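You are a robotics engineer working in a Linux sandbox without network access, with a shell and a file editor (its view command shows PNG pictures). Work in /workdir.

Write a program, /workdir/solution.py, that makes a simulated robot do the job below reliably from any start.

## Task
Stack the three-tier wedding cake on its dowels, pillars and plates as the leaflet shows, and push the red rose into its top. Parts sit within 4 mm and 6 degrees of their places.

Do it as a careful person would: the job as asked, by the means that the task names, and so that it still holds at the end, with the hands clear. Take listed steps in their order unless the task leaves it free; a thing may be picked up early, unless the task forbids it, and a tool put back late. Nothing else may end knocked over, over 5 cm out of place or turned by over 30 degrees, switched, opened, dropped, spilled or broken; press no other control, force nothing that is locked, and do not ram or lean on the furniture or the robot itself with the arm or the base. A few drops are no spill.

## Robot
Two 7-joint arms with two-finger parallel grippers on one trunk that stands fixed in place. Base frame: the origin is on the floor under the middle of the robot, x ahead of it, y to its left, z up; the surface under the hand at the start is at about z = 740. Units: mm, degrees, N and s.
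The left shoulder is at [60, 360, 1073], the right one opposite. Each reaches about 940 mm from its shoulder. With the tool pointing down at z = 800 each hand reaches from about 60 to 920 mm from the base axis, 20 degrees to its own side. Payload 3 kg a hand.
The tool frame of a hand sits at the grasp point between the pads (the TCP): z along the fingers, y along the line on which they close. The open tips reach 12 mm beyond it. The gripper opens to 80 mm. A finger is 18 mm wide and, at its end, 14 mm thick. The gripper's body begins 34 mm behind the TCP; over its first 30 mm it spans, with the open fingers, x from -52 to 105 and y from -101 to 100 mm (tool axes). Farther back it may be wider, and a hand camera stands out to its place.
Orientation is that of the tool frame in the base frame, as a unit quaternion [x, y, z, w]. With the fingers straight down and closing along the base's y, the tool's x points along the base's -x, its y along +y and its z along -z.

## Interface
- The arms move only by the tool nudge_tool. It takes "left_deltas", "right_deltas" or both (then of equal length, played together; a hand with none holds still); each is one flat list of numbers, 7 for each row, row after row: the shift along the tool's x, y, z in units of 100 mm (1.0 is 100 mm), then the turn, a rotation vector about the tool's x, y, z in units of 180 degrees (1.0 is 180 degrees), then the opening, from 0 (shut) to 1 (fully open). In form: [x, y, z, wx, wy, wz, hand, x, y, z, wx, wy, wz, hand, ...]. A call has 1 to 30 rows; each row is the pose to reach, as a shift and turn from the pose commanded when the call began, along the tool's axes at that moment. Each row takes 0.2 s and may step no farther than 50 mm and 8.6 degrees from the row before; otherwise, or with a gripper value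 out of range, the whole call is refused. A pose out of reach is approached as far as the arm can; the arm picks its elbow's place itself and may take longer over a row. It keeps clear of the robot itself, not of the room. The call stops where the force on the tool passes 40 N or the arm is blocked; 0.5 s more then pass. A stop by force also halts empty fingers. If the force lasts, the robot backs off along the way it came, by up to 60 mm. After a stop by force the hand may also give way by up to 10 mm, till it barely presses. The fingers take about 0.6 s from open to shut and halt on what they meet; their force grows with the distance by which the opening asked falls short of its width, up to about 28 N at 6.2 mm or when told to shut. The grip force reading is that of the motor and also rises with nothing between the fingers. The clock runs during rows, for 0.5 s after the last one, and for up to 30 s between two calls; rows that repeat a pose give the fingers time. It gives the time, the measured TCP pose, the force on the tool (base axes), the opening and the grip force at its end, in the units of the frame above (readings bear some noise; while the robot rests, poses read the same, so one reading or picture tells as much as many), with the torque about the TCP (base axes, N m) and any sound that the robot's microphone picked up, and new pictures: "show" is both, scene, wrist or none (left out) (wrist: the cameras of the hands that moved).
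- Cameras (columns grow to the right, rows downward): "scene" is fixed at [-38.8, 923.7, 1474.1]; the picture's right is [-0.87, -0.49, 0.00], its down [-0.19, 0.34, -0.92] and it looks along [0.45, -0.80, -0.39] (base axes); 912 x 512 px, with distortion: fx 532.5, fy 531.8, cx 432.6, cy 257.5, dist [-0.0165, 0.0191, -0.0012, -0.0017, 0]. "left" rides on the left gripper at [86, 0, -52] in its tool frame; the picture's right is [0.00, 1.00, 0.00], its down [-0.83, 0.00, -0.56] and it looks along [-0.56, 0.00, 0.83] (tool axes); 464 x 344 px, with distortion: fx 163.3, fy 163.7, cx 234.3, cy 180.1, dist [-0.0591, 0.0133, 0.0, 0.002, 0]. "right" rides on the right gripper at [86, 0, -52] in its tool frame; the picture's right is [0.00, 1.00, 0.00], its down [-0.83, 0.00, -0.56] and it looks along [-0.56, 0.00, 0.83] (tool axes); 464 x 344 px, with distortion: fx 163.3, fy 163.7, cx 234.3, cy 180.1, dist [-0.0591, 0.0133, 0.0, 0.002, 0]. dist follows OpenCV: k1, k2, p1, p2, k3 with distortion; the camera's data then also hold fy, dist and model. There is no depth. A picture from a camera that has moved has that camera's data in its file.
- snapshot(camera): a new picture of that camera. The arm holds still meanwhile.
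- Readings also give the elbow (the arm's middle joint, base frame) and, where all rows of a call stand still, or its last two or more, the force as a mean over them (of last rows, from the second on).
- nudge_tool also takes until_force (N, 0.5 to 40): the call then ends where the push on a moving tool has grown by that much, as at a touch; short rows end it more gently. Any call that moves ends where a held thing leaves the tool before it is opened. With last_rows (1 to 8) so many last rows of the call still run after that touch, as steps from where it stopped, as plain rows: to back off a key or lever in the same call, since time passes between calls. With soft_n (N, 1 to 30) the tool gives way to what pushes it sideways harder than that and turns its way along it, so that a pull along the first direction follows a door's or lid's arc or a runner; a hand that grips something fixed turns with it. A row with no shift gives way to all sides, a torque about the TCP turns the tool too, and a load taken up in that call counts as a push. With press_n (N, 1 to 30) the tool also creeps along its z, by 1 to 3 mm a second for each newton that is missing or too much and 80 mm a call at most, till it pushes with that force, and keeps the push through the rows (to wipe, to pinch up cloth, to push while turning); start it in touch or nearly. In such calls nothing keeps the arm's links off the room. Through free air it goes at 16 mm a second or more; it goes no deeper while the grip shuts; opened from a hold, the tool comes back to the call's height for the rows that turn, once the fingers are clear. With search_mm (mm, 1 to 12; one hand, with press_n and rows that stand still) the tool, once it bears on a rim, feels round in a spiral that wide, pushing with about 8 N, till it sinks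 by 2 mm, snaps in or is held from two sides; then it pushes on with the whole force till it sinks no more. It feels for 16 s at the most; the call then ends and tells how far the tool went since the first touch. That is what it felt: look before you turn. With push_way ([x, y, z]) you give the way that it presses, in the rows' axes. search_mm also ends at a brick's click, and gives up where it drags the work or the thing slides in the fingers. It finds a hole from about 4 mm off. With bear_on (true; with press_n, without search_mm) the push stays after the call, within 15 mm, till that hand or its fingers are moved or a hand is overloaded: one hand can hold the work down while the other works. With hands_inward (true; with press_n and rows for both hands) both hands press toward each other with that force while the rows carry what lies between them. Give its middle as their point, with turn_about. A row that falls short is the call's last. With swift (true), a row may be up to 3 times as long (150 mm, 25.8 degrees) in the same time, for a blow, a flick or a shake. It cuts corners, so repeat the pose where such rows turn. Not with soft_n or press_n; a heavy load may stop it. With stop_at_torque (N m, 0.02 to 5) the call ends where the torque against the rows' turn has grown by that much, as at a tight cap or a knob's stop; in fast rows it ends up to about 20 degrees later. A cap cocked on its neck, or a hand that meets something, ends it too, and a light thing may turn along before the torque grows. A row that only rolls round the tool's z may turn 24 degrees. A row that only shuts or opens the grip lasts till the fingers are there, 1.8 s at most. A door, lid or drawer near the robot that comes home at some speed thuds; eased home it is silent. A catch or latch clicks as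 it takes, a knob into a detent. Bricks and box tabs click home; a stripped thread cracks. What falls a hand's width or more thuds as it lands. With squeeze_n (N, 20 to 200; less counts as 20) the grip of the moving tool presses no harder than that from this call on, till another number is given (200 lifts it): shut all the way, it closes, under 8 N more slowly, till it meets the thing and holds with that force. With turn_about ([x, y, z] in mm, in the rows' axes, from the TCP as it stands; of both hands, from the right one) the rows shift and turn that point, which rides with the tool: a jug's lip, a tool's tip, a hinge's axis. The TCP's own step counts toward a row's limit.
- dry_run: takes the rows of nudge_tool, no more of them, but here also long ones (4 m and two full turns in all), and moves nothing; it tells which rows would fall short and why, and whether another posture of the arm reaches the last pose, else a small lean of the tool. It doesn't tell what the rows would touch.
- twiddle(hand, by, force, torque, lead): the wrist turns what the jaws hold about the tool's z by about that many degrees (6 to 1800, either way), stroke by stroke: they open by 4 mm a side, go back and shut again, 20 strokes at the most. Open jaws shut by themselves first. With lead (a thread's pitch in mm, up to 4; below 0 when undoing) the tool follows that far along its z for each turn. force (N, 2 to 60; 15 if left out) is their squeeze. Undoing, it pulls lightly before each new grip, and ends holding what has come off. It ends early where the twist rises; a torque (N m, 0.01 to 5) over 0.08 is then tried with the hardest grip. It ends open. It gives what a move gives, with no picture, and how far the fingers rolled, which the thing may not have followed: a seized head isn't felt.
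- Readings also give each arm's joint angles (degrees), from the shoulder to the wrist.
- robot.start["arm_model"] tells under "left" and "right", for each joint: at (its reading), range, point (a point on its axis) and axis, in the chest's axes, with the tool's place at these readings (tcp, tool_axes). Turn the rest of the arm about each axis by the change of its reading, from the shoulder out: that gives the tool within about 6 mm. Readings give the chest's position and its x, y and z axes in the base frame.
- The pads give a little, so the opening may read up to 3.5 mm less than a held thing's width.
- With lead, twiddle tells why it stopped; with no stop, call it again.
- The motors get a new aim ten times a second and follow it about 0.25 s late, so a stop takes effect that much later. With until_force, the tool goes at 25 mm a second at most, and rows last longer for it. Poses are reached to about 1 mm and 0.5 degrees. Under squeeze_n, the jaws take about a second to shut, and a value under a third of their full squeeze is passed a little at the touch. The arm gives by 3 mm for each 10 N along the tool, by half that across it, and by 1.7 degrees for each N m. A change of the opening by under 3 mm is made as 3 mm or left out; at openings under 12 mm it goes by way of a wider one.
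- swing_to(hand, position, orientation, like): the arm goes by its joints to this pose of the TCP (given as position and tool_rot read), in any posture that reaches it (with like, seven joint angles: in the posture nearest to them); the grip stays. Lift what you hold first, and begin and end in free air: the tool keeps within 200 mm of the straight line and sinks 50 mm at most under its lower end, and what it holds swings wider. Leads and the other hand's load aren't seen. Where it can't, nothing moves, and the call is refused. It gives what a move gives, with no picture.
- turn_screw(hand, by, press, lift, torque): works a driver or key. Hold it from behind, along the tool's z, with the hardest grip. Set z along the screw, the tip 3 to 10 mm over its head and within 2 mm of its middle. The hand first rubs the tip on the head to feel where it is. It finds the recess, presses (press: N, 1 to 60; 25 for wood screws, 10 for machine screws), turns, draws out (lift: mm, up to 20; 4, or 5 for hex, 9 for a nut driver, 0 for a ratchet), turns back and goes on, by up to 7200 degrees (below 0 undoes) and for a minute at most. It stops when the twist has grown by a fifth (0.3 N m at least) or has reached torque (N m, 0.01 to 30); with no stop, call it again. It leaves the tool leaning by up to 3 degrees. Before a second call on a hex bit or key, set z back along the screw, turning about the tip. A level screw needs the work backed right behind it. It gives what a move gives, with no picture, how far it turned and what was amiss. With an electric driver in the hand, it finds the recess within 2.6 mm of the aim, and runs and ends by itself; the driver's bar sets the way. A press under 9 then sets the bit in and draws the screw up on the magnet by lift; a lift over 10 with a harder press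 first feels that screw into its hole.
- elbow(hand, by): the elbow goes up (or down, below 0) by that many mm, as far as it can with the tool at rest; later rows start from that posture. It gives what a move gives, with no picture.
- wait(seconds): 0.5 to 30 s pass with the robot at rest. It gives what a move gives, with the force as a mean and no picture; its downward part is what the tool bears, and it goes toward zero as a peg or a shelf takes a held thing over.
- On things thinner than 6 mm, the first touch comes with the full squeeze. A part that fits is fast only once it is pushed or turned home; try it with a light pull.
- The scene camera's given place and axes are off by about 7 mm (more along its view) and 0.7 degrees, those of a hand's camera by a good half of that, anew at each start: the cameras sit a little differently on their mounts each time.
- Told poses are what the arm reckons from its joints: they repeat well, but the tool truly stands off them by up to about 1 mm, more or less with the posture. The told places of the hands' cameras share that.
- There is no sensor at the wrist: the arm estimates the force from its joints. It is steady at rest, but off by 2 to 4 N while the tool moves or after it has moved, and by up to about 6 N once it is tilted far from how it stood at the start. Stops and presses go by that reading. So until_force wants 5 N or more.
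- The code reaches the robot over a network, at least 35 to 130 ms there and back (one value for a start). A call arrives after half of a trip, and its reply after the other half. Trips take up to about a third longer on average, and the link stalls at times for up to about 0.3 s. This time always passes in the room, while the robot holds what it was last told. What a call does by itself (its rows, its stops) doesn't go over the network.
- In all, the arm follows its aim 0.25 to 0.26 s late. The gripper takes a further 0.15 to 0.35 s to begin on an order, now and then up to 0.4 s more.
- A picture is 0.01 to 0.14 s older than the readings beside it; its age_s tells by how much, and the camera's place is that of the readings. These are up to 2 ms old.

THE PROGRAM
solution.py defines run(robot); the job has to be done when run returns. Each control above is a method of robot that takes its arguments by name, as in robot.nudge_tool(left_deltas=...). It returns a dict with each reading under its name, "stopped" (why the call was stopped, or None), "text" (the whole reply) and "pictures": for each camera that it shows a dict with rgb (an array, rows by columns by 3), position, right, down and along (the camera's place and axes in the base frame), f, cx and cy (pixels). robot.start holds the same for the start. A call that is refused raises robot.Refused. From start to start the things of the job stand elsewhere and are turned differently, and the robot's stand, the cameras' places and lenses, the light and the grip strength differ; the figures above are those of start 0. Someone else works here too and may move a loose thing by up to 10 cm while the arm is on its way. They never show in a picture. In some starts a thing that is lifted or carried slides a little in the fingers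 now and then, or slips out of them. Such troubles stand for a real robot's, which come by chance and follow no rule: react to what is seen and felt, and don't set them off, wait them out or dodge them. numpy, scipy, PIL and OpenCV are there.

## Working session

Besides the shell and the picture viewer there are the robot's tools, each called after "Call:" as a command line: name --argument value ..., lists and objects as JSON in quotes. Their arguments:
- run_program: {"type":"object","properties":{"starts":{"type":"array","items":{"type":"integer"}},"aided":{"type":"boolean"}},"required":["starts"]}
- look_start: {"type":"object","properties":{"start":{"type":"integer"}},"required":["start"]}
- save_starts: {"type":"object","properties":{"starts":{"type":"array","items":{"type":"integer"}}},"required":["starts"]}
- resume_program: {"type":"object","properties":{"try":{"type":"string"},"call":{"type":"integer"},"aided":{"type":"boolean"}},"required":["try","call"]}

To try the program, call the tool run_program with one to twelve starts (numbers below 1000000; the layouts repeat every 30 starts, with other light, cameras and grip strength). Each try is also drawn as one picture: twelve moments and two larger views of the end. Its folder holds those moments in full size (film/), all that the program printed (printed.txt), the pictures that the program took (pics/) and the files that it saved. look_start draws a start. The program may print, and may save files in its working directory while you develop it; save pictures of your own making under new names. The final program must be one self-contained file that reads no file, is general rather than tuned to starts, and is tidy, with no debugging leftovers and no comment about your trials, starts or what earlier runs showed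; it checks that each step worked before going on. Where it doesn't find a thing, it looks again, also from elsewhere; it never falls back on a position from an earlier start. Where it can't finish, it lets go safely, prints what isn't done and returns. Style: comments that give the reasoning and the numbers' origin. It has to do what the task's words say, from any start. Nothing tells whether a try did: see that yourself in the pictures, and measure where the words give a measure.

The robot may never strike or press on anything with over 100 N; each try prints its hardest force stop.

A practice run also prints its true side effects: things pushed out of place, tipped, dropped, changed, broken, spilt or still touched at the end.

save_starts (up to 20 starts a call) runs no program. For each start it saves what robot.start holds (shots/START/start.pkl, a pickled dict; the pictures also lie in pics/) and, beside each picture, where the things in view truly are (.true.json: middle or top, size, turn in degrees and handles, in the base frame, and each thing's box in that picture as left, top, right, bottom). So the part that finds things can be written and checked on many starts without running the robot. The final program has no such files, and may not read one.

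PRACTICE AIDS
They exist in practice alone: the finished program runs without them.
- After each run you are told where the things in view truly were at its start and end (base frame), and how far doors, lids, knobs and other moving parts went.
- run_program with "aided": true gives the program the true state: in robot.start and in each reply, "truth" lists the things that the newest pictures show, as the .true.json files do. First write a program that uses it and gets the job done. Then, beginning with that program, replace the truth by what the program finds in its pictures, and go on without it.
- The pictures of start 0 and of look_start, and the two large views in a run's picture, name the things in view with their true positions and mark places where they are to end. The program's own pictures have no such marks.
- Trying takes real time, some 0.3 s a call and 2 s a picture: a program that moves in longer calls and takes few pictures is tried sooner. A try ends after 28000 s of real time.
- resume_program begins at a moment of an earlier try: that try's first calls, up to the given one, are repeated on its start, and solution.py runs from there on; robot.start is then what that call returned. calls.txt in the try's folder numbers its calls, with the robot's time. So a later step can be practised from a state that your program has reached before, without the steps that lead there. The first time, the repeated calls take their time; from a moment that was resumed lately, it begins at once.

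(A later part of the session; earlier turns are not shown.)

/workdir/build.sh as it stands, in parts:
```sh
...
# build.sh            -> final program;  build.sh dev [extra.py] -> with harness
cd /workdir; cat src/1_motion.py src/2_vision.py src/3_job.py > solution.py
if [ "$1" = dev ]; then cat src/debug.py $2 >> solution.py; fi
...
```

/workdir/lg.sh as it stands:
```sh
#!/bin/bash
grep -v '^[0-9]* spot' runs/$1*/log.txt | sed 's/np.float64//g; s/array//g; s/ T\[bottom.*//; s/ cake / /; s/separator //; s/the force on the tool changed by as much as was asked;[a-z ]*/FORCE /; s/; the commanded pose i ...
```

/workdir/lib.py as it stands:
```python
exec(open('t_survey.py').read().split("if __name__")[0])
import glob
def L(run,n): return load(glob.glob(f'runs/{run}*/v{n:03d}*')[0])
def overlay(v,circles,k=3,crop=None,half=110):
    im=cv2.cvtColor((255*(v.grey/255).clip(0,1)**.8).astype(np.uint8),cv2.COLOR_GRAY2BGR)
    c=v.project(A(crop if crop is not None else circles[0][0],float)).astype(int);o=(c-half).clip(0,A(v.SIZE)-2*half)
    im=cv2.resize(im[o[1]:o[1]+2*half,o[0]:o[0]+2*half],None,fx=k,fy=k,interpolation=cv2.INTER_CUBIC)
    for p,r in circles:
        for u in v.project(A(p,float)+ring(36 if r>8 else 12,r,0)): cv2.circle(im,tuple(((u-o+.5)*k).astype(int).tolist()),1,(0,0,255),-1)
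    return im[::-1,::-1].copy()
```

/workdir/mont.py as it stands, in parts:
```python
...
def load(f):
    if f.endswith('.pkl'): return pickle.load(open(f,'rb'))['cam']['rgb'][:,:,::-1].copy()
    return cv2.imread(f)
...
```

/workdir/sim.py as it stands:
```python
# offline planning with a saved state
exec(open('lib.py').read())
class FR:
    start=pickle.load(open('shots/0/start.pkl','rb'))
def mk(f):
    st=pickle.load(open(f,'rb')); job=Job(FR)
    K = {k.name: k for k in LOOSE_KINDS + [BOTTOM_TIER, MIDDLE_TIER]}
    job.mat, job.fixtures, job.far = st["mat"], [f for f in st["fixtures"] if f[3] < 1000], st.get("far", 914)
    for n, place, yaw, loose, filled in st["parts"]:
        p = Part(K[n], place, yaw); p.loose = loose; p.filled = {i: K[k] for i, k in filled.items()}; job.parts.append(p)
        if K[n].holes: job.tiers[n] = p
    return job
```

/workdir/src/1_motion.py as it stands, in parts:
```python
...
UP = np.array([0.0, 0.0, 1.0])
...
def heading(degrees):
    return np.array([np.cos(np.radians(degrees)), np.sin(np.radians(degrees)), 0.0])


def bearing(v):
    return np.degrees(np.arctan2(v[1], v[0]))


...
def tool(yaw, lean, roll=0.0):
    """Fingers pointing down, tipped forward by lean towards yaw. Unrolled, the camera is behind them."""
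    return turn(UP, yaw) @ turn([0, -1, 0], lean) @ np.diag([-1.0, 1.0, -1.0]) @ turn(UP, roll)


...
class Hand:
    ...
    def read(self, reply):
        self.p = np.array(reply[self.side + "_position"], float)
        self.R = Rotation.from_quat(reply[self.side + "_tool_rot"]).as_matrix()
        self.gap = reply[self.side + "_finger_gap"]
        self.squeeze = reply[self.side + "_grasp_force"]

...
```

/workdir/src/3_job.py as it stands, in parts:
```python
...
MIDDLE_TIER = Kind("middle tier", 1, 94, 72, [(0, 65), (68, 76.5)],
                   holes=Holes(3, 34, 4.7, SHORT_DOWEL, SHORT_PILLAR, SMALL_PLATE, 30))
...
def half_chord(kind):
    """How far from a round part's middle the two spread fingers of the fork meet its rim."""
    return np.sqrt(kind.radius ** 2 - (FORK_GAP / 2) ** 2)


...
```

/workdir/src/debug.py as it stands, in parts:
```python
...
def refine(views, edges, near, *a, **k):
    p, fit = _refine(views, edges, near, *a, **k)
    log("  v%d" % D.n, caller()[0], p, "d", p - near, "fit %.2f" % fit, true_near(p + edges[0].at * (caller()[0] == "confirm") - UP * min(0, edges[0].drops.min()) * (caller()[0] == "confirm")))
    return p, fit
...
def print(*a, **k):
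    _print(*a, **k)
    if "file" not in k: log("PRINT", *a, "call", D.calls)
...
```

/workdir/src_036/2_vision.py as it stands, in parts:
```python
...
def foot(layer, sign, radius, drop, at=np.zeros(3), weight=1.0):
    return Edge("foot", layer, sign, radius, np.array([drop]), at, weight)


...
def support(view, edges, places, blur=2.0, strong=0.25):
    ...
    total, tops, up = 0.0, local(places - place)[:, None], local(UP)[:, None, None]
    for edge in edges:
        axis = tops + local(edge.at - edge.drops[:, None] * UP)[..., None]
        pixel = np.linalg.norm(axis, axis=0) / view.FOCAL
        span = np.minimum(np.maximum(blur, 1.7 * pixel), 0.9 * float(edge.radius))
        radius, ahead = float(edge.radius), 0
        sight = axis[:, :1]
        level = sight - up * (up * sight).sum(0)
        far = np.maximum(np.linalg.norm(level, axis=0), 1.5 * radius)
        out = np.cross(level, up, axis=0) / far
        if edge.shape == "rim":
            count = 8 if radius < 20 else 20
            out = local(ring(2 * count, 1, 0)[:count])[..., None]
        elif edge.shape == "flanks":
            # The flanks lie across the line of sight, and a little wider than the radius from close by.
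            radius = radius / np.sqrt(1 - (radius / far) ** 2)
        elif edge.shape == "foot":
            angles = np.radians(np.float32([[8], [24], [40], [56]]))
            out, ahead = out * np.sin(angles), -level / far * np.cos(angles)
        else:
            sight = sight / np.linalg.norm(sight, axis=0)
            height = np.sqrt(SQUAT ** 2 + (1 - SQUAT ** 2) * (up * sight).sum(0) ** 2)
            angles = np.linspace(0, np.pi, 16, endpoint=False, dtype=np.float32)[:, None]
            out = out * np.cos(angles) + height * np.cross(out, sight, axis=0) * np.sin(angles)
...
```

```bash
cd /workdir; for s in 23 27 24 25 26 17; do echo == $s; ./lg.sh 041_start$s | sed -n '/Done: large plate/,/middle tier call/p' | head -24; done
```

```text
== 23
380 PRINT Done: large plate call 257
392   v50 enter_fork [795.1  49.  921.3] d [ 0.  -1.1  0. ] fit 0.75 T[large plate [795.  50.] y-90 t0 z[891. 921.]]
395   v51 measure_tier [700.3 319.  845.3] d [ 0.5 -0.4  0.8] fit 1.00 T[middle tier [700. 320.] y-90 t0 z[772. 844.]]
404   v52 measure_tier [699.9 320.5 845. ] d [-0.4  1.5  0.5] fit 1.00 T[middle tier [700. 320.] y-90 t0 z[772. 844.]]
411   v53 check [699.1 316.7 856.5] d [-0.8 -3.9  0. ] fit 0.15 T[middle tier [701. 320.] y-90 t1 z[782. 857.]]
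421   v54 check [ 793.9   47.4 1018.3] d [-0.9 -3.1  0. ] fit 0.11 T[middle tier [796.  50.] y-90 t0 z[ 946. 1018.]]
421 PRINT Setback: the middle tier does not ride on the fingers call 279
468   v55 enter_fork [794.8  48.2 921.3] d [-0.4 -0.9  0. ] fit 0.74 T[large plate [795.  50.] y-90 t0 z[891. 921.]]
471   v56 measure_tier [700.9 320.3 845.5] d [ 1.  -0.2  1. ] fit 1.00 T[middle tier [701. 322.] y-90 t0 z[772. 844.]]
480   v57 measure_tier [701.1 322.  844.9] d [0.1 1.6 0.4] fit 1.00 T[middle tier [701. 322.] y-90 t0 z[772. 844.]]
487   v58 check [699.4 317.1 856.5] d [-1.7 -4.9  0. ] fit 0.11 T[middle tier [701. 321.] y-90 t1 z[782. 857.]]
487 PRINT Setback: the middle tier does not ride on the fingers call 311
522   v59 enter_fork [795.4  49.2 921.3] d [0.6 1.  0. ] fit 0.70 T[large plate [795.  50.] y-90 t0 z[891. 921.]]
525   v60 measure_tier [701.4 320.  844.9] d [ 0.4 -2.   0.4] fit 1.00 T[middle tier [701. 321.] y-90 t0 z[772. 844.]]
534   v61 measure_tier [701.6 321.8 844.8] d [0.1 1.9 0.3] fit 1.00 T[middle tier [701. 321.] y-90 t0 z[772. 844.]]
541   v62 check [700.6 317.3 856.5] d [-1.  -4.5  0. ] fit 0.15 T[middle tier [702. 321.] y-89 t1 z[781. 857.]]
550   v63 check [ 793.4   46.3 1018.3] d [-2.1 -4.7  0. ] fit 0.11 T[middle tier [797.  51.] y-89 t1 z[ 945. 1019.]]
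550 PRINT Setback: the middle tier does not ride on the fingers call 344
598   v64 enter_fork [795.1  48.8 921.3] d [-0.4 -0.4  0. ] fit 0.73 T[large plate [795.  50.] y-90 t0 z[891. 921.]]
601   v65 measure_tier [702.4 321.8 845.3] d [0.9 0.  0.8] fit 1.00 T[middle tier [702. 323.] y-89 t0 z[772. 844.]]
610   v66 measure_tier [702.4 323.8 844.5] d [0. 2. 0.] fit 1.00 T[middle tier [702. 323.] y-89 t0 z[772. 844.]]
617   v67 check [700.6 318.  856.5] d [-1.8 -5.8  0. ] fit 0.11 T[middle tier [703. 323.] y-89 t2 z[782. 858.]]
617 PRINT Setback: the middle tier does not ride on the fingers call 376
651   v68 enter_fork [795.1  49.5 921.3] d [0.  0.6 0. ] fit 0.69 T[large plate [795.  50.] y-90 t0 z[891. 921.]]
== 27
379 PRINT Done: large plate call 261
392   v50 enter_fork [795.   50.2 920.6] d [-1.4  0.7  0. ] fit 0.78 T[large plate [795.  50.] y-89 t0 z[891. 921.]]
394   v51 measure_tier [700.  319.1 843.4] d [-1.   0.5  0.1] fit 1.00 T[middle tier [700. 320.] y-90 t0 z[772. 844.]]
404   v52 measure_tier [700.9 319.3 843.2] d [ 0.9  0.2 -0. ] fit 1.00 T[middle tier [700. 320.] y-90 t0 z[772. 844.]]
411   v53 check [699.  318.7 855.2] d [-1.9 -0.6  0. ] fit 0.01 T[middle tier [701. 321.] y-90 t0 z[783. 856.]]
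411 PRINT Setback: the middle tier does not ride on the fingers call 279
445   v54 enter_fork [795.2  50.4 920.6] d [0.1 0.1 0. ] fit 0.77 T[large plate [795.  50.] y-89 t0 z[891. 921.]]
448   v55 measure_tier [699.9 320.1 843.4] d [-1.   0.9  0.2] fit 1.00 T[middle tier [700. 321.] y-90 t0 z[772. 844.]]
456   v56 measure_tier [700.7 320.3 843.7] d [0.9 0.2 0.5] fit 1.00 T[middle tier [700. 321.] y-90 t0 z[772. 844.]]
463   v57 check [698.9 320.3 855.2] d [-1.8  0.   0. ] fit 0.01 T[middle tier [700. 322.] y-89 t1 z[782. 856.]]
463 PRINT Setback: the middle tier does not ride on the fingers call 308
498   v58 enter_fork [795.   50.5 920.6] d [-0.2  0.1  0. ] fit 0.75 T[large plate [795.  50.] y-89 t0 z[891. 921.]]
500   v59 measure_tier [700.2 320.7 843.4] d [-0.5  0.4  0.2] fit 1.00 T[middle tier [700. 322.] y-90 t0 z[772. 844.]]
509   v60 measure_tier [701.1 321.4 843.2] d [ 0.9  0.7 -0. ] fit 1.00 T[middle tier [700. 322.] y-90 t0 z[772. 844.]]
516   v61 check [699.5 320.2 855.2] d [-1.5 -1.2  0. ] fit 0.01 T[middle tier [701. 322.] y-89 t1 z[783. 857.]]
516 PRINT Setback: the middle tier does not ride on the fingers call 337
550   v62 enter_fork [795.1  50.9 920.6] d [0.1 0.4 0. ] fit 0.76 T[large plate [795.  50.] y-89 t0 z[891. 921.]]
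553   v63 measure_tier [700.4 321.9 843.4] d [-0.6  0.5  0.1] fit 1.00 T[middle tier [701. 323.] y-89 t0 z[772. 844.]]
562   v64 measure_tier [701.4 322.4 843. ] d [ 1.   0.5 -0.2] fit 1.00 T[middle tier [701. 323.] y-89 t0 z[772. 844.]]
569   v65 check [699.1 320.9 855.2] d [-2.4 -1.5  0. ] fit 0.00 T[middle tier [701. 323.] y-89 t0 z[783. 857.]]
569 PRINT Setback: the middle tier does not ride on the fingers call 366
603   v66 enter_fork [795.1  50.7 920.6] d [ 0.  -0.1  0. ] fit 0.76 T[large plate [795.  50.] y-89 t0 z[891. 921.]]
606   v67 measure_tier [700.9 322.5 843.2] d [-0.5  0.1 -0. ] fit 1.00 T[middle tier [701. 324.] y-89 t0 z[772. 844.]]
615   v68 measure_tier [701.8 323.2 843.1] d [ 0.9  0.6 -0.1] fit 1.00 T[middle tier [701. 324.] y-89 t0 z[772. 844.]]
== 24
376 PRINT Done: large plate call 255
388   v50 enter_fork [795.4  49.  921.3] d [-0.6 -0.5  0. ] fit 0.70 T[large plate [796.  50.] y-90 t0 z[891. 921.]]
391   v51 measure_tier [699.8 318.5 844.6] d [ 0.1  1.  -0.5] fit 1.00 T[middle tier [700. 320.] y-90 t0 z[772. 844.]]
401   v52 measure_tier [700.2 320.  844.3] d [ 0.4  1.5 -0.8] fit 1.00 T[middle tier [700. 320.] y-90 t0 z[772. 844.]]
408   v53 check [699.9 318.7 857.1] d [-0.3 -1.4  0. ] fit 0.48 T[middle tier [700. 320.] y-89 t1 z[784. 857.]]
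417   v54 check [ 793.5   46.1 1018.3] d [-2.3 -4.4  0. ] fit 0.36 T[middle tier [796.  50.] y-89 t1 z[ 946. 1020.]]
456 PRINT Done: middle tier call 300
== 25
359 PRINT Done: large plate call 253
372   v50 enter_fork [796.4  50.5 921.3] d [ 0.8 -0.5  0. ] fit 0.70 T[large plate [796.  50.] y-90 t0 z[891. 921.]]
374   v51 measure_tier [700.1 319.4 844.4] d [ 1.  -0.1 -0.5] fit 1.00 T[middle tier [700. 320.] y-90 t0 z[772. 844.]]
383   v52 measure_tier [699.  321.1 844.1] d [-1.1  1.6 -0.8] fit 1.00 T[middle tier [700. 320.] y-90 t0 z[772. 844.]]
390   v53 check [700.8 319.2 856.9] d [ 1.9 -1.9  0. ] fit 0.67 T[middle tier [701. 320.] y-90 t1 z[783. 857.]]
399   v54 check [ 796.1   48.3 1018.3] d [ 0.9 -3.9  0. ] fit 0.67 T[middle tier [796.  50.] y-91 t0 z[ 946. 1019.]]
436 PRINT Done: middle tier call 298
== 26
364 PRINT Done: large plate call 256
377   v51 enter_fork [795.8  50.5 922.2] d [-0.4 -0.9  0. ] fit 0.73 T[large plate [796.  50.] y-90 t0 z[891. 921.]]
380   v52 measure_tier [700.1 319.9 844.8] d [-0.1  0.1 -1. ] fit 1.00 T[middle tier [700. 320.] y-90 t0 z[772. 844.]]
389   v53 measure_tier [699.4 321.4 845.3] d [-0.6  1.5 -0.5] fit 1.00 T[middle tier [700. 320.] y-90 t0 z[772. 844.]]
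395   v54 check [700.8 320.6 857.8] d [ 1.4 -0.9  0. ] fit 0.66 T[middle tier [701. 321.] y-89 t1 z[784. 857.]]
404   v55 check [ 796.2   50.5 1019.2] d [ 1.  -1.5  0. ] fit 0.67 T[middle tier [797.  51.] y-89 t1 z[ 945. 1019.]]
442 PRINT Done: middle tier call 301
== 17
362 PRINT Done: large plate call 255
375   v50 enter_fork [795.7  49.2 920.7] d [-0.7 -1.   0. ] fit 0.69 T[large plate [795.  50.] y-90 t0 z[891. 921.]]
378   v51 measure_tier [700.1 318.9 844.4] d [-0.5 -0.2  0.8] fit 1.00 T[middle tier [700. 320.] y-90 t0 z[772. 844.]]
387   v52 measure_tier [699.8 320.4 844.1] d [-0.4  1.5  0.5] fit 1.00 T[middle tier [700. 320.] y-90 t0 z[772. 844.]]
393   v53 check [699.6 317.3 855.6] d [-0.1 -3.1  0. ] fit 0.53 T[middle tier [700. 318.] y-90 t2 z[780. 857.]]
403   v54 check [ 794.3   47.2 1017.7] d [-1.  -3.5  0. ] fit 0.54 T[middle tier [796.  50.] y-89 t1 z[ 944. 1020.]]
440 PRINT Done: middle tier call 300
```

```bash
cd /workdir; cat > t5.py <<'E'
exec(open('sim.py').read())
ims=[]
for run,n in (('041_start27',53),('041_start23',54),('041_start25',53),('041_start25',54)):
    v=L(run,n)
    d=pickle.load(open(glob.glob(f'runs/{run}*/v{n:03d}*')[0],'rb'))
    im=d['cam']['rgb'][::1,::1,::-1].copy()
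    print(d['cam']['f'],d['cam']['cx'],d['cam']['cy'])
    ims.append(cv2.resize(im,None,fx=1.5,fy=1.5))
cv2.imwrite('v/a.png',np.vstack([np.hstack(ims[:2]),np.hstack(ims[2:])]))
E
python3 t5.py
```

```text
163.3 234.3 180.1
163.3 234.3 180.1
163.3 234.3 180.1
163.3 234.3 180.1
```

View /workdir/v/a.png

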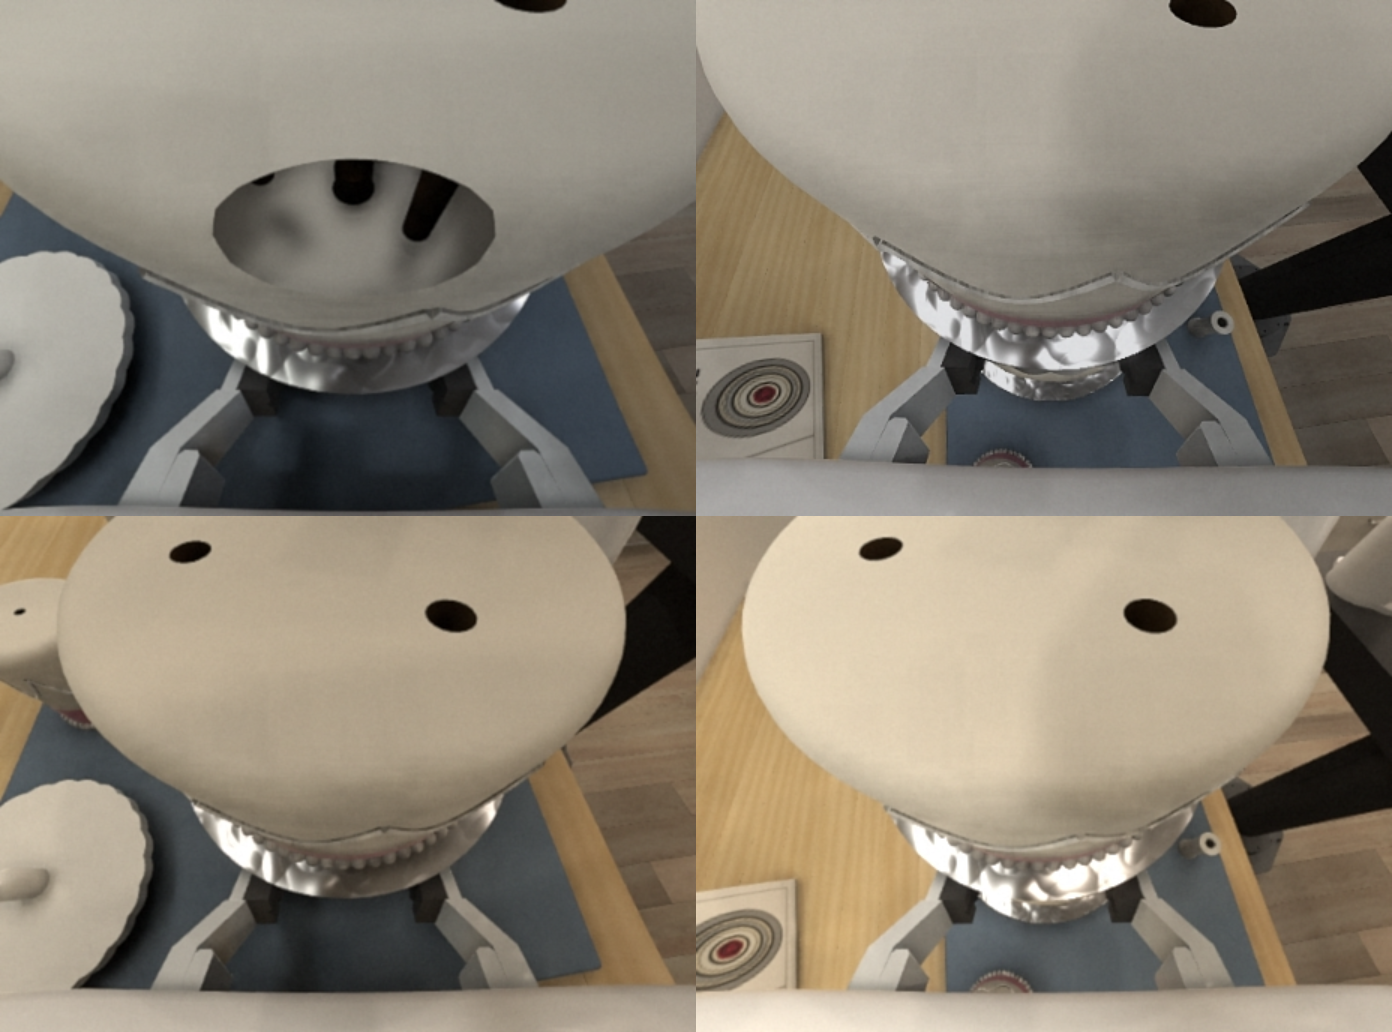

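```bash
cd /workdir; cat > t3.py <<'E'
exec(open('sim.py').read())
opts={'board':[foot("white",1,76.5,69)],'top':[foot("white",1,63.5,4)],'both':[foot("white",1,76.5,69),foot("white",1,63.5,4)],'boardw':[foot("warm",1,76.5,69)],'topw':[foot("warm",1,63.5,4)]}
fs=[]
for run in sorted(glob.glob('runs/036_*')):
    fs+=sorted(glob.glob(run+'/v*_fit_middle_tier.pkl'))[3:5]
for run in sorted(glob.glob('runs/041_*')):
    fs+=sorted(glob.glob(run+'/v*_check.pkl'))[:2]
for f in fs:
    v=load(f)
    yaw=bearing(v.tool[:,2]); lean=55
    mid=v.tcp+v.tool@[9,0,12]+(half_chord(MIDDLE_TIER)-9)*heading(yaw)
    top=mid+(9/np.tan(np.radians(55))-2+72)*UP
    out=[]
    for k,e in opts.items():
        p,fit=refine([v],e,top,3.0)
        neg=[refine([v],e,top+d,3.0)[1] for d in(-12*UP,15*heading(yaw),-78*UP)]
        out.append('%s %.2f (%s)'%(k,fit,' '.join('%.2f'%n for n in neg)))
    print(f[5:22],'%.0f'%top[2],*out,sep='  ')
E
python3 t3.py
```

```text
036_start14/v053_  855  board 0.09 (0.08 0.07 0.18)  top 0.03 (0.08 0.03 0.09)  both 0.05 (0.06 0.07 0.12)  boardw 0.02 (0.01 -0.01 -0.02)  topw -0.01 (-0.00 0.02 0.00)
036_start14/v054_  1000  board 0.08 (0.04 0.06 0.10)  top 0.02 (0.04 0.01 0.07)  both 0.04 (0.03 0.01 0.06)  boardw 0.01 (0.01 0.00 0.00)  topw 0.01 (0.01 -0.02 0.01)
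036_start15/v053_  857  board 0.09 (0.10 0.10 0.07)  top 0.02 (0.03 -0.01 0.10)  both 0.05 (0.06 0.03 0.09)  boardw -0.01 (0.01 -0.00 0.06)  topw 0.01 (0.00 -0.00 0.00)
036_start15/v054_  999  board 0.10 (0.05 0.07 0.02)  top 0.01 (-0.02 -0.00 0.06)  both 0.05 (0.02 0.02 0.03)  boardw 0.00 (-0.01 -0.00 0.01)  topw -0.00 (-0.01 -0.00 -0.01)
036_start16/v053_  857  board 0.10 (0.10 0.08 0.28)  top 0.04 (0.15 0.01 0.11)  both 0.05 (0.13 0.04 0.14)  boardw 0.01 (0.01 0.01 0.09)  topw 0.00 (-0.01 -0.00 0.01)
036_start16/v054_  998  board 0.04 (0.11 0.10 0.32)  top 0.02 (0.11 -0.00 0.10)  both 0.02 (0.10 0.04 0.17)  boardw 0.02 (0.03 0.02 -0.05)  topw -0.00 (-0.01 0.00 0.03)
036_start17/v053_  855  board 0.16 (0.05 0.11 0.32)  top 0.03 (0.15 0.03 0.03)  both 0.11 (0.04 0.06 0.18)  boardw 0.03 (0.03 -0.00 0.00)  topw -0.01 (-0.01 -0.01 0.03)
036_start17/v054_  999  board 0.07 (0.06 0.12 0.27)  top -0.01 (0.10 -0.02 0.09)  both 0.03 (0.06 0.04 0.14)  boardw 0.01 (0.01 -0.03 0.00)  topw 0.01 (-0.00 0.00 0.00)
036_start18/v053_  857  board 0.09 (0.05 0.10 0.29)  top 0.02 (0.16 0.00 0.05)  both 0.07 (0.11 0.06 0.16)  boardw 0.03 (0.01 0.00 0.04)  topw -0.01 (-0.03 -0.02 0.02)
036_start18/v054_  1000  board 0.13 (0.07 0.06 0.34)  top -0.00 (0.09 -0.02 0.05)  both 0.06 (0.08 0.02 0.14)  boardw 0.04 (0.03 0.01 -0.00)  topw -0.01 (-0.01 -0.02 0.05)
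036_start19/v059_  857  board 0.06 (0.05 0.10 0.08)  top 0.01 (0.04 0.02 0.05)  both 0.03 (0.04 0.06 0.02)  boardw 0.00 (0.01 0.00 0.06)  topw -0.01 (-0.00 -0.00 0.00)
036_start19/v060_  1001  board 0.11 (0.04 0.10 0.10)  top 0.00 (0.02 0.01 0.06)  both 0.05 (0.01 0.05 0.05)  boardw 0.01 (0.01 -0.00 0.03)  topw 0.00 (-0.01 0.00 0.00)
036_start20/v053_  856  board 0.06 (0.17 0.13 0.12)  top 0.06 (0.10 0.01 0.16)  both 0.01 (0.13 0.07 0.11)  boardw 0.03 (0.02 -0.01 -0.00)  topw -0.03 (-0.03 -0.03 0.01)
036_start20/v054_  998  board 0.09 (0.07 0.05 0.12)  top -0.03 (0.01 -0.06 0.07)  both 0.05 (0.03 0.03 0.07)  boardw 0.02 (0.03 0.02 -0.01)  topw -0.03 (-0.03 -0.03 0.02)
036_start21/v053_  855  board 0.05 (0.04 0.06 0.23)  top -0.01 (0.02 -0.01 0.03)  both 0.01 (0.02 0.04 0.09)  boardw 0.03 (0.04 0.01 0.04)  topw -0.02 (-0.02 0.01 0.03)
036_start21/v054_  1000  board 0.06 (0.07 0.09 0.08)  top 0.01 (0.01 0.03 0.06)  both 0.01 (0.05 0.01 0.06)  boardw 0.01 (-0.02 0.02 0.06)  topw -0.00 (-0.00 -0.00 -0.01)
036_start22/v053_  856  board 0.09 (0.08 0.11 0.29)  top 0.01 (0.12 0.03 0.05)  both 0.05 (0.09 0.06 0.10)  boardw 0.03 (0.07 -0.00 -0.04)  topw -0.00 (-0.02 -0.01 0.07)
036_start22/v054_  1000  board 0.09 (0.16 0.11 0.37)  top -0.01 (0.06 0.00 0.13)  both 0.04 (0.11 0.05 0.24)  boardw 0.01 (0.05 -0.00 -0.01)  topw 0.01 (-0.01 -0.01 0.06)
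036_start7/v060_f  856  board 0.09 (0.09 0.12 0.09)  top 0.05 (0.04 0.02 0.04)  both 0.04 (0.08 0.07 0.05)  boardw 0.00 (0.02 0.00 0.02)  topw -0.01 (-0.01 0.00 0.04)
036_start7/v061_f  1000  board 0.08 (0.08 0.04 0.11)  top 0.00 (0.06 -0.01 0.09)  both 0.03 (0.08 0.02 0.10)  boardw -0.00 (0.03 0.01 -0.00)  topw -0.01 (-0.01 -0.03 0.02)
041_start17/v053_  855  board 0.10 (0.11 0.03 0.32)  top 0.05 (0.19 -0.01 0.11)  both 0.06 (0.12 0.02 0.20)  boardw 0.02 (0.01 0.02 0.03)  topw -0.02 (-0.02 -0.02 0.01)
041_start17/v054_  1017  board 0.07 (0.11 0.05 0.28)  top -0.00 (0.12 -0.01 0.10)  both 0.02 (0.06 0.03 0.11)  boardw 0.03 (0.03 -0.00 0.01)  topw -0.01 (-0.00 -0.01 0.00)
041_start23/v053_  856  board 0.09 (0.07 0.10 0.25)  top 0.04 (0.14 0.03 0.06)  both 0.07 (0.08 0.00 0.09)  boardw 0.03 (0.01 0.02 0.01)  topw -0.00 (-0.02 -0.01 0.01)
041_start23/v054_  1017  board 0.04 (0.08 0.06 0.39)  top -0.01 (0.10 0.01 0.05)  both 0.02 (0.10 0.02 0.14)  boardw 0.02 (0.05 0.01 -0.02)  topw -0.01 (-0.02 0.01 0.04)
041_start24/v053_  856  board 0.10 (0.10 0.13 0.07)  top 0.00 (0.03 0.02 0.11)  both 0.03 (0.04 0.07 0.03)  boardw 0.01 (0.03 -0.01 0.03)  topw -0.01 (-0.01 -0.00 0.02)
041_start24/v054_  1018  board 0.08 (0.08 0.10 0.06)  top 0.00 (0.04 -0.00 0.09)  both 0.04 (0.05 0.06 0.08)  boardw 0.00 (-0.00 0.01 0.04)  topw -0.01 (-0.00 -0.01 -0.01)
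041_start25/v053_  856  board 0.10 (0.09 0.12 0.19)  top -0.02 (0.04 -0.01 0.10)  both 0.05 (0.06 0.05 0.13)  boardw -0.00 (-0.01 0.01 -0.00)  topw 0.00 (0.01 0.00 -0.02)
041_start25/v054_  1017  board 0.06 (0.04 0.07 0.11)  top -0.00 (0.01 -0.02 0.04)  both 0.02 (0.01 0.02 0.07)  boardw 0.01 (0.02 0.00 0.05)  topw -0.01 (0.01 -0.01 0.01)
041_start26/v054_  856  board 0.11 (0.11 0.11 0.17)  top 0.01 (-0.01 0.00 0.12)  both 0.07 (0.05 0.05 0.12)  boardw 0.01 (-0.00 0.01 0.02)  topw 0.00 (0.00 0.00 -0.01)
041_start26/v055_  1018  board 0.06 (0.07 0.06 0.11)  top -0.02 (-0.02 -0.03 0.07)  both 0.01 (0.02 0.03 0.07)  boardw 0.01 (0.01 -0.01 0.01)  topw 0.00 (0.01 -0.01 0.00)
041_start27/v053_  853  board 0.11 (0.07 0.11 0.24)  top 0.02 (0.25 0.02 0.08)  both 0.07 (0.17 0.07 0.13)  boardw -0.00 (-0.01 0.01 0.02)  topw -0.00 (-0.06 -0.00 -0.00)
041_start27/v057_  853  board 0.15 (0.07 0.04 0.22)  top 0.01 (0.22 0.01 0.07)  both 0.08 (0.12 0.03 0.11)  boardw -0.00 (0.00 -0.01 0.01)  topw 0.01 (-0.04 -0.02 -0.01)
```

```bash
cd /workdir; python3 - <<'E'
s=open('src/2_vision.py').read()
s=s.replace("far = np.maximum(np.linalg.norm(level, axis=0), 1.5 * radius)","far = np.maximum(np.linalg.norm(level, axis=0), 1.0)")
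s=s.replace("radius = radius / np.sqrt(1 - (radius / far) ** 2)","radius = radius / np.sqrt(1 - np.minimum(radius / far, 0.7) ** 2)")
open('src/2_vision.py','w').write(s)
E
sed -i "s/^opts=.*/opts={'board':[foot('white',1,76.5,69)],'top':[foot('white',1,63.5,4)],'both':[foot('white',1,76.5,69),foot('white',1,63.5,4)],'boardw':[foot('warm',1,76.5,69)],'topw':[foot('warm',1,63.5,4)]}/" t3.py; python3 t3.py
```

```text
036_start14/v053_  855  board 0.96 (0.44 0.36 -0.05)  top 0.75 (0.31 0.12 0.47)  both 0.71 (0.48 0.18 0.24)  boardw 0.52 (0.34 0.14 0.06)  topw -0.04 (0.09 -0.01 0.14)
036_start14/v054_  1000  board 0.54 (0.62 0.31 0.08)  top 0.52 (0.43 0.15 0.35)  both 0.27 (0.41 0.16 0.12)  boardw 0.11 (0.08 0.15 0.05)  topw 0.03 (-0.06 -0.01 0.18)
036_start15/v053_  857  board 0.90 (0.48 0.26 0.24)  top 0.40 (0.66 0.19 0.48)  both 0.43 (0.52 0.18 -0.05)  boardw 0.40 (0.24 0.15 0.26)  topw 0.06 (0.18 -0.01 0.15)
036_start15/v054_  999  board 0.84 (0.44 0.09 0.01)  top 0.28 (0.21 0.02 0.23)  both 0.48 (0.31 0.04 0.14)  boardw 0.19 (0.05 0.18 0.04)  topw 0.08 (-0.12 -0.01 0.17)
036_start16/v053_  857  board 0.96 (0.54 0.32 -0.02)  top 0.39 (0.71 0.47 0.01)  both 0.50 (0.37 0.17 0.02)  boardw 0.36 (0.22 0.31 0.29)  topw -0.06 (0.08 -0.01 0.24)
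036_start16/v054_  998  board 0.94 (0.69 0.42 -0.00)  top 0.18 (0.24 0.12 -0.11)  both 0.67 (0.51 0.21 -0.21)  boardw 0.11 (0.04 0.19 0.06)  topw 0.03 (-0.11 -0.00 0.18)
036_start17/v053_  855  board 0.96 (0.62 0.22 0.18)  top 0.76 (0.01 0.23 0.28)  both 0.73 (0.34 0.11 -0.06)  boardw 0.47 (0.26 0.26 0.14)  topw 0.15 (0.04 -0.01 0.20)
036_start17/v054_  999  board 0.56 (0.32 0.35 0.30)  top 0.64 (0.26 0.04 0.32)  both 0.46 (0.15 0.19 0.04)  boardw 0.16 (0.09 0.22 0.07)  topw -0.18 (-0.05 0.01 0.17)
036_start18/v053_  857  board 0.95 (0.49 0.46 0.11)  top 0.81 (0.50 0.22 0.32)  both 0.86 (0.46 0.26 0.03)  boardw 0.37 (0.28 0.21 0.24)  topw 0.13 (0.21 -0.02 0.17)
036_start18/v054_  1000  board 0.95 (0.67 0.32 0.10)  top 0.65 (0.27 0.01 0.14)  both 0.71 (0.48 0.19 -0.07)  boardw 0.12 (0.08 0.24 0.05)  topw 0.05 (-0.05 -0.01 0.15)
036_start19/v059_  857  board 0.96 (0.63 0.42 0.18)  top 0.67 (0.38 0.04 0.47)  both 0.90 (0.63 0.22 0.09)  boardw 0.44 (0.26 0.18 0.05)  topw 0.07 (0.13 -0.00 0.17)
036_start19/v060_  1001  board 0.77 (0.63 0.31 0.34)  top 0.61 (0.49 0.02 0.45)  both 0.78 (0.38 0.16 0.07)  boardw 0.04 (0.01 0.20 0.05)  topw 0.09 (-0.10 0.00 0.14)
036_start20/v053_  856  board 0.97 (0.50 0.48 0.13)  top 0.72 (0.29 0.25 0.30)  both 0.65 (0.40 0.26 0.09)  boardw 0.46 (0.29 0.21 0.17)  topw 0.10 (0.17 0.02 0.15)
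036_start20/v054_  998  board 0.91 (0.58 0.33 0.04)  top 0.65 (0.45 0.01 0.41)  both 0.81 (0.49 0.18 0.19)  boardw 0.04 (0.08 0.23 0.03)  topw 0.01 (-0.07 0.01 0.22)
036_start21/v053_  855  board 0.85 (0.42 0.05 0.02)  top 0.71 (0.68 0.04 0.07)  both 0.74 (0.55 0.03 0.15)  boardw 0.35 (0.30 0.14 0.16)  topw 0.13 (0.17 -0.02 0.14)
036_start21/v054_  1000  board 0.57 (0.46 0.44 0.19)  top 0.61 (0.10 -0.01 0.33)  both 0.67 (0.27 0.21 0.14)  boardw 0.17 (0.05 0.26 0.06)  topw 0.04 (-0.18 0.00 0.19)
036_start22/v053_  856  board 0.87 (0.59 0.41 0.25)  top 0.81 (0.46 0.22 0.19)  both 0.78 (0.42 0.20 0.15)  boardw 0.42 (0.23 0.24 0.21)  topw -0.02 (0.00 0.01 0.17)
036_start22/v054_  1000  board 0.78 (0.56 0.32 0.41)  top 0.75 (0.45 -0.00 -0.08)  both 0.69 (0.39 0.15 -0.04)  boardw 0.09 (0.10 0.30 0.08)  topw 0.13 (-0.06 -0.00 0.22)
036_start7/v060_f  856  board 0.93 (0.62 0.33 0.07)  top 0.31 (0.59 0.10 0.22)  both 0.34 (0.53 0.17 0.23)  boardw 0.52 (0.27 0.12 0.06)  topw -0.02 (0.17 -0.02 0.19)
036_start7/v061_f  1000  board 0.64 (0.43 0.34 0.20)  top 0.08 (-0.04 0.07 0.21)  both 0.50 (0.08 0.13 0.08)  boardw 0.10 (-0.00 0.20 0.06)  topw 0.08 (-0.10 -0.03 0.17)
041_start17/v053_  855  board 0.97 (0.59 0.30 0.33)  top 0.75 (0.29 0.26 0.13)  both 0.62 (0.36 0.20 0.14)  boardw 0.47 (0.22 0.24 0.20)  topw 0.11 (0.26 -0.04 0.17)
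041_start17/v054_  1017  board 0.37 (0.29 0.29 0.27)  top 0.61 (0.06 0.16 0.26)  both 0.49 (0.22 0.14 0.12)  boardw 0.03 (0.07 0.22 0.07)  topw -0.26 (-0.06 0.00 0.17)
041_start23/v053_  856  board 0.99 (0.62 0.34 0.16)  top 0.49 (0.75 0.18 0.30)  both 0.70 (0.39 0.09 0.10)  boardw 0.41 (0.29 0.30 0.22)  topw 0.19 (0.06 0.01 0.20)
041_start23/v054_  1017  board 0.96 (0.51 0.40 -0.00)  top 0.44 (0.46 0.09 0.26)  both 0.68 (0.37 0.14 -0.12)  boardw 0.03 (0.04 0.25 0.07)  topw -0.08 (-0.11 -0.01 0.18)
041_start24/v053_  856  board 0.95 (0.49 0.37 0.04)  top 0.73 (0.57 0.04 0.29)  both 0.86 (0.56 0.18 0.08)  boardw 0.44 (0.21 0.12 0.21)  topw 0.07 (0.19 -0.01 0.11)
041_start24/v054_  1018  board 0.94 (0.62 0.36 0.02)  top 0.64 (0.34 -0.00 0.22)  both 0.77 (0.47 0.19 0.01)  boardw -0.05 (0.05 0.27 0.05)  topw 0.00 (0.06 -0.02 0.17)
041_start25/v053_  856  board 0.96 (0.47 0.26 -0.07)  top 0.78 (0.29 0.24 0.28)  both 0.69 (0.37 0.13 0.14)  boardw 0.39 (0.37 0.26 0.26)  topw 0.16 (0.11 -0.00 0.19)
041_start25/v054_  1017  board 0.73 (0.54 0.33 0.27)  top 0.60 (0.02 -0.02 0.36)  both 0.53 (0.24 0.12 0.15)  boardw -0.02 (0.05 0.28 0.07)  topw -0.09 (-0.14 -0.01 0.21)
041_start26/v054_  856  board 0.90 (0.35 0.33 -0.20)  top 0.76 (0.42 0.05 0.43)  both 0.90 (0.50 0.18 0.02)  boardw 0.40 (0.33 0.09 0.11)  topw 0.14 (0.16 0.01 0.11)
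041_start26/v055_  1018  board 0.92 (0.51 0.31 0.30)  top 0.60 (0.30 -0.00 0.35)  both 0.60 (0.44 0.15 0.31)  boardw -0.08 (0.02 0.22 0.10)  topw -0.04 (-0.10 0.01 0.16)
041_start27/v053_  853  board 0.86 (0.42 0.24 0.12)  top -0.27 (0.55 0.27 0.21)  both 0.32 (0.46 0.18 0.12)  boardw 0.50 (0.26 0.15 0.02)  topw 0.13 (0.27 -0.12 0.15)
041_start27/v057_  853  board 0.84 (0.50 0.20 0.07)  top 0.07 (0.57 0.26 0.33)  both 0.32 (0.46 0.27 0.16)  boardw 0.48 (0.26 0.14 0.09)  topw 0.12 (0.27 -0.03 0.05)
```

```bash
cd /workdir; grep -h calib runs/03[126]_*/log.txt runs/041*/log.txt | sed 's/\[(array.*//' | sort -u | awk '{$1="";print}' | sort -u | column -c 200; for s in 17 24 25 26; do echo == $s; ./lg.sh 041_start$s | sed -n '/Done: short pillars/,$p' | cut -c1-160; done
```

```text
== 17
647 PRINT Done: short pillars call 456
647 plan small plate [858.  372.  779.7] left lean 35 yaws 0 0 call 456
653   v84 inspect [860.  374.2 779.7] d [2.  2.2 0. ] fit 0.78 T[small plate [860. 375.] y-90 t0 z[750. 780.]]
655   v85 pick [863.  378.1 779.7] d [3.  3.9 0. ] fit -0.04 
664 PRINT Setback: the small plate is no longer where it was call 470
664 plan small plate [776.  395.2 779.7] left lean 35 yaws 0 0 call 470
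669   v90 inspect [774.5 394.2 779.7] d [-1.5 -1.   0. ] fit 0.80 T[small plate [774. 395.] y-85 t0 z[750. 780.]]
671   v91 pick [774.  394.2 779.7] d [-0.5  0.   0. ] fit 0.72 T[small plate [774. 395.] y-85 t0 z[750. 780.]]
675   picked gap 12.6 F 41.8 q [ -6  45   8 107  30  -8 -33]
681   carried [ 797.5   50.4 1073.6] gap 12.6 F 40.8 q [ 46  34 -27  85   0  32  27]
684   v92 pegs 5.5 fit 0.40 
685   v93 pegs 119.5 fit 0.69 
703   v94 confirm [ 796.3   50.7 1042.7] d [-1.   1.1  0. ] fit 0.72 T[short pillar [830.  51.] y-91 t0 z[ 979. 1024.]]
703 PRINT Done: small plate call 501
703 plan top tier [864.  240.  805.2] left lean 25 yaws -15 -15 call 501
712   v96 inspect [865.1 239.2 805.2] d [ 1.1 -0.8  0. ] fit 0.83 
714   v97 pick [866.  239.2 805.2] d [0.9 0.  0. ] fit 0.49 
718   stop ['set_opening'] row 1 (left hand): the held thing left the tool  [-2.5, 1.8, -0.9] [0.6, 0.1, -1.0]
722   picked gap 61.2 F 0.9 q [ 15  58  -8  75  21  23 -20]
726   carried [ 796.7   49.2 1099. ] gap 61.2 F 1.6 q [ 35  34 -15  75   7  47   5]
743   grip was 16.5
743   v99 confirm [ 796.5   50.  1084.2] d [-0.9  0.5  0. ] fit 1.00 
743 PRINT Done: top tier call 531
743 plan rose [ 630.  -315.   812.7] right lean 35 yaws 8 30 call 531
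752   v101 inspect [ 631.1 -313.5  812.7] d [1.1 1.5 0. ] fit 1.00 
754   v102 pick [ 631.1 -313.5  812.7] d [0. 0. 0.] fit 0.82 
759   picked gap 43.8 F 40.9 q [  28   30  -17  120  132    4 -123]
766   carried [ 797.2   49.5 1151.4] gap 43.8 F 40.8 q [ 36  39 -10  64  10  43  -5]
768   v104 fit_rose [ 795.8   50.4 1084.2] d [-1.5  0.9  0. ] fit 1.00 
768   v104 fit_rose [ 797.2   48.5 1162.4] d [ 0. -1.  0.] fit 0.92 
790   v105 confirm [ 795.3   51.  1117.2] d [-0.5  0.6  0. ] fit 0.98 
790 PRINT Done: rose call 564
796 end cpu 28 calls 566 pics 105
== 24
670 PRINT Done: short pillars call 455
670 plan small plate [858.  372.  780.7] left lean 30 yaws 0 0 call 455
676   v84 inspect [859.9 374.  780.7] d [1.9 2.  0. ] fit 0.75 
679   v85 pick [859.4 373.6 780.7] d [-0.5 -0.4  0. ] fit 0.68 
683   picked gap 12.6 F 43.8 q [  3  56  -4  84  13  11 -10]
689   carried [ 798.2   49.2 1074.2] gap 12.6 F 42.8 q [ 36  34 -15  80  -7  40  30]
693     held small plate off [ 0.8  0.8 -1.7] tilt 0
693   v86 pegs 0.0 fit 0.67 T[small plate [799.  50.] y-90 t0 z[1041. 1071.]]
711   v87 confirm [ 796.4   50.  1043.3] d [-1.6  0.9  0. ] fit 0.65 T[small plate [797.  51.] y-89 t0 z[1013. 1043.]]
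711 PRINT Done: small plate call 484
711 plan top tier [864.  237.  806.2] left lean 25 yaws -15 -15 call 484
720   v89 inspect [864.6 238.8 806.2] d [0.6 1.8 0. ] fit 0.85 T[top tier [865. 240.] y-90 t0 z[750. 805.]]
723   v90 pick [864.8 238.5 806.2] d [ 0.1 -0.3  0. ] fit 0.57 T[top tier [865. 240.] y-90 t0 z[750. 805.]]
731   picked gap 61.2 F 1.9 q [ 11  58  -3  76  12  23 -15]
736   carried [ 798.4   49.2 1100.5] gap 61.2 F 2.0 q [30 34 -8 74  2 48  8]
736     held top tier off [ 0.6  0.8 -1.5] tilt 0
750   stop ['lower'] row 3 (left hand): FORCE [1.6, 1.3, -1.6] [1.3, 1.1, -1.1]
754   v92 confirm [ 796.6   49.8 1084.8] d [-1.5  0.6  0. ] fit 1.00 T[top tier [797.  51.] y-91 t0 z[1029. 1084.]]
754 PRINT Done: top tier call 515
754 plan rose [ 630.  -315.   813.7] right lean 35 yaws 8 30 call 515
764   v94 inspect [ 630.1 -314.4  813.7] d [0.1 0.6 0. ] fit 0.97 T[large red sugar rose [ 631. -314.] y-90 t2 z[753. 813.]]
766   v95 pick [ 627.9 -314.7  813.7] d [-2.2 -0.3  0. ] fit 0.78 T[large red sugar rose [ 631. -314.] y-90 t2 z[753. 813.]]
772   picked gap 43.5 F 42.6 q [  26   29  -15  120  132    4 -123]
778   carried [ 797.9   49.4 1152.1] gap 43.5 F 42.6 q [34 38 -8 64  8 44 -5]
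781   v97 fit_rose [ 796.3   50.1 1084.8] d [-1.8  1.   0. ] fit 1.00 T[top tier [797.  51.] y-91 t0 z[1029. 1084.]]
781   v97 fit_rose [ 797.2   47.4 1163.1] d [-0.6 -2.   0. ] fit 0.92 
803   v98 confirm [ 795.4   50.4 1117.8] d [-0.9  0.3  0. ] fit 0.97 
803 PRINT Done: rose call 548
810 end cpu 27 calls 550 pics 98
== 25
644 PRINT Done: short pillars call 454
644 plan small plate [858.  375.  780.6] left lean 35 yaws 0 0 call 454
650   v84 inspect [859.6 375.  780.6] d [1.6 0.  0. ] fit 0.78 T[small plate [860. 375.] y-90 t0 z[750. 780.]]
652   v85 pick [858.8 375.  780.6] d [-0.9  0.   0. ] fit 0.65 T[small plate [860. 375.] y-90 t0 z[750. 780.]]
656   picked gap 12.9 F 38.9 q [  2  56  -2  86  13   4 -11]
662   carried [ 797.4   49.8 1073.6] gap 12.9 F 39.1 q [ 39  33 -18  85  -9  32  32]
665   v86 pegs 119.5 fit 0.76 
683   v87 confirm [ 796.6   51.5 1043.3] d [-0.6  0.9  0. ] fit 0.72 T[short pillar [831.  51.] y-90 t0 z[ 979. 1024.]]
683 PRINT Done: small plate call 483
683 plan top tier [864.  240.  806.1] left lean 25 yaws -15 -15 call 483
692   v89 inspect [864.6 240.  806.1] d [0.6 0.  0. ] fit 0.86 
694   v90 pick [863.4 240.3 806.1] d [-1.3  0.3  0. ] fit 0.54 
698   stop ['set_opening'] row 2 (left hand): the held thing left the tool  [-0.9, 0.1, 0.8] [1.4, -0.5, 0.1]
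701   picked gap 60.1 F 2.2 q [ 11  58  -3  76  13  22 -16]
705   carried [ 797.2   50.9 1099.5] gap 60.1 F 2.5 q [28 33 -6 75  0 47  8]
721   grip was 18.0
721   v92 confirm [ 796.6   51.3 1084.8] d [-0.6  0.6  0. ] fit 1.00 
721 PRINT Done: top tier call 511
721 plan rose [ 630.  -312.   813.6] right lean 35 yaws 8 30 call 511
730   v94 inspect [ 630.  -313.4  813.6] d [ 0.  -1.4  0. ] fit 0.99 
732   v95 pick [ 628.  -312.9  813.6] d [-2.   0.5  0. ] fit 0.78 
738   picked gap 43.6 F 38.9 q [  29   29  -17  120  134    4 -124]
744   carried [ 797.8   50.6 1152.5] gap 43.6 F 38.9 q [35 39 -9 63  9 43 -5]
747   v97 fit_rose [ 796.1   52.5 1084.8] d [-1.1  1.8  0. ] fit 1.00 
747   v97 fit_rose [ 797.3   49.2 1163.5] d [-0.5 -1.4  0. ] fit 0.90 
769   v98 confirm [ 796.4   52.3 1117.8] d [ 0.3 -0.1  0. ] fit 0.97 
769 PRINT Done: rose call 544
775 end cpu 26 calls 546 pics 98
== 26
650 PRINT Done: short pillars call 457
650 plan small plate [858.  372.  781.5] left lean 35 yaws 0 0 call 457
655   v85 inspect [859.5 375.5 781.5] d [1.5 3.5 0. ] fit 0.72 
658   v86 pick [857.7 375.2 781.5] d [-1.8 -0.3  0. ] fit 0.46 
662   picked gap 12.5 F 41.9 q [  2  56  -2  86  16   4 -14]
667   carried [ 796.4   50.3 1074.5] gap 12.5 F 41.8 q [ 40  33 -20  85  -7  32  31]
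671   v87 pegs 119.5 fit 0.85 
672   v88 pegs 1.0 fit 0.84 
690   v89 confirm [ 796.8   51.1 1044.2] d [0.3 0.1 0. ] fit 0.70 T[short pillar [831.  51.] y-90 t0 z[ 979. 1024.]]
690 PRINT Done: small plate call 488
690 plan top tier [864. 240. 807.] left lean 25 yaws -15 -15 call 488
699   v91 inspect [864.5 240.7 807. ] d [0.5 0.7 0. ] fit 0.85 
701   v92 pick [861.9 241.2 807. ] d [-2.6  0.5  0. ] fit 0.56 
709   picked gap 61.6 F 1.6 q [ 12  58  -4  76  15  23 -17]
714   carried [ 796.8   51.5 1100.8] gap 61.6 F 1.8 q [ 30  34 -10  75   2  48   7]
730   grip was 18.0
730   v94 confirm [ 795.7   51.2 1085.7] d [-0.9  0.3  0. ] fit 1.00 
730 PRINT Done: top tier call 517
730 plan rose [ 633.  -312.   814.5] right lean 35 yaws 8 30 call 517
739   v96 inspect [ 631.1 -313.3  814.5] d [-1.9 -1.3  0. ] fit 0.99 
741   v97 pick [ 629.1 -313.   814.5] d [-2.   0.3  0. ] fit 0.74 
747   picked gap 43.7 F 41.3 q [  33   30  -21  121  131    6 -120]
753   carried [ 796.5   50.8 1153.3] gap 43.3 F 42.0 q [ 38  39 -14  64  14  44  -7]
756   v99 fit_rose [ 796.2   51.3 1085.7] d [-0.4  0.4  0. ] fit 1.00 
756   v99 fit_rose [ 796.1   49.8 1164.3] d [-0.4 -1.   0. ] fit 0.78 
777   v100 confirm [ 795.2   51.4 1118.7] d [-1.   0.1  0. ] fit 0.98 
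777 PRINT Done: rose call 550
784 end cpu 27 calls 552 pics 100bash: column: command not found
```

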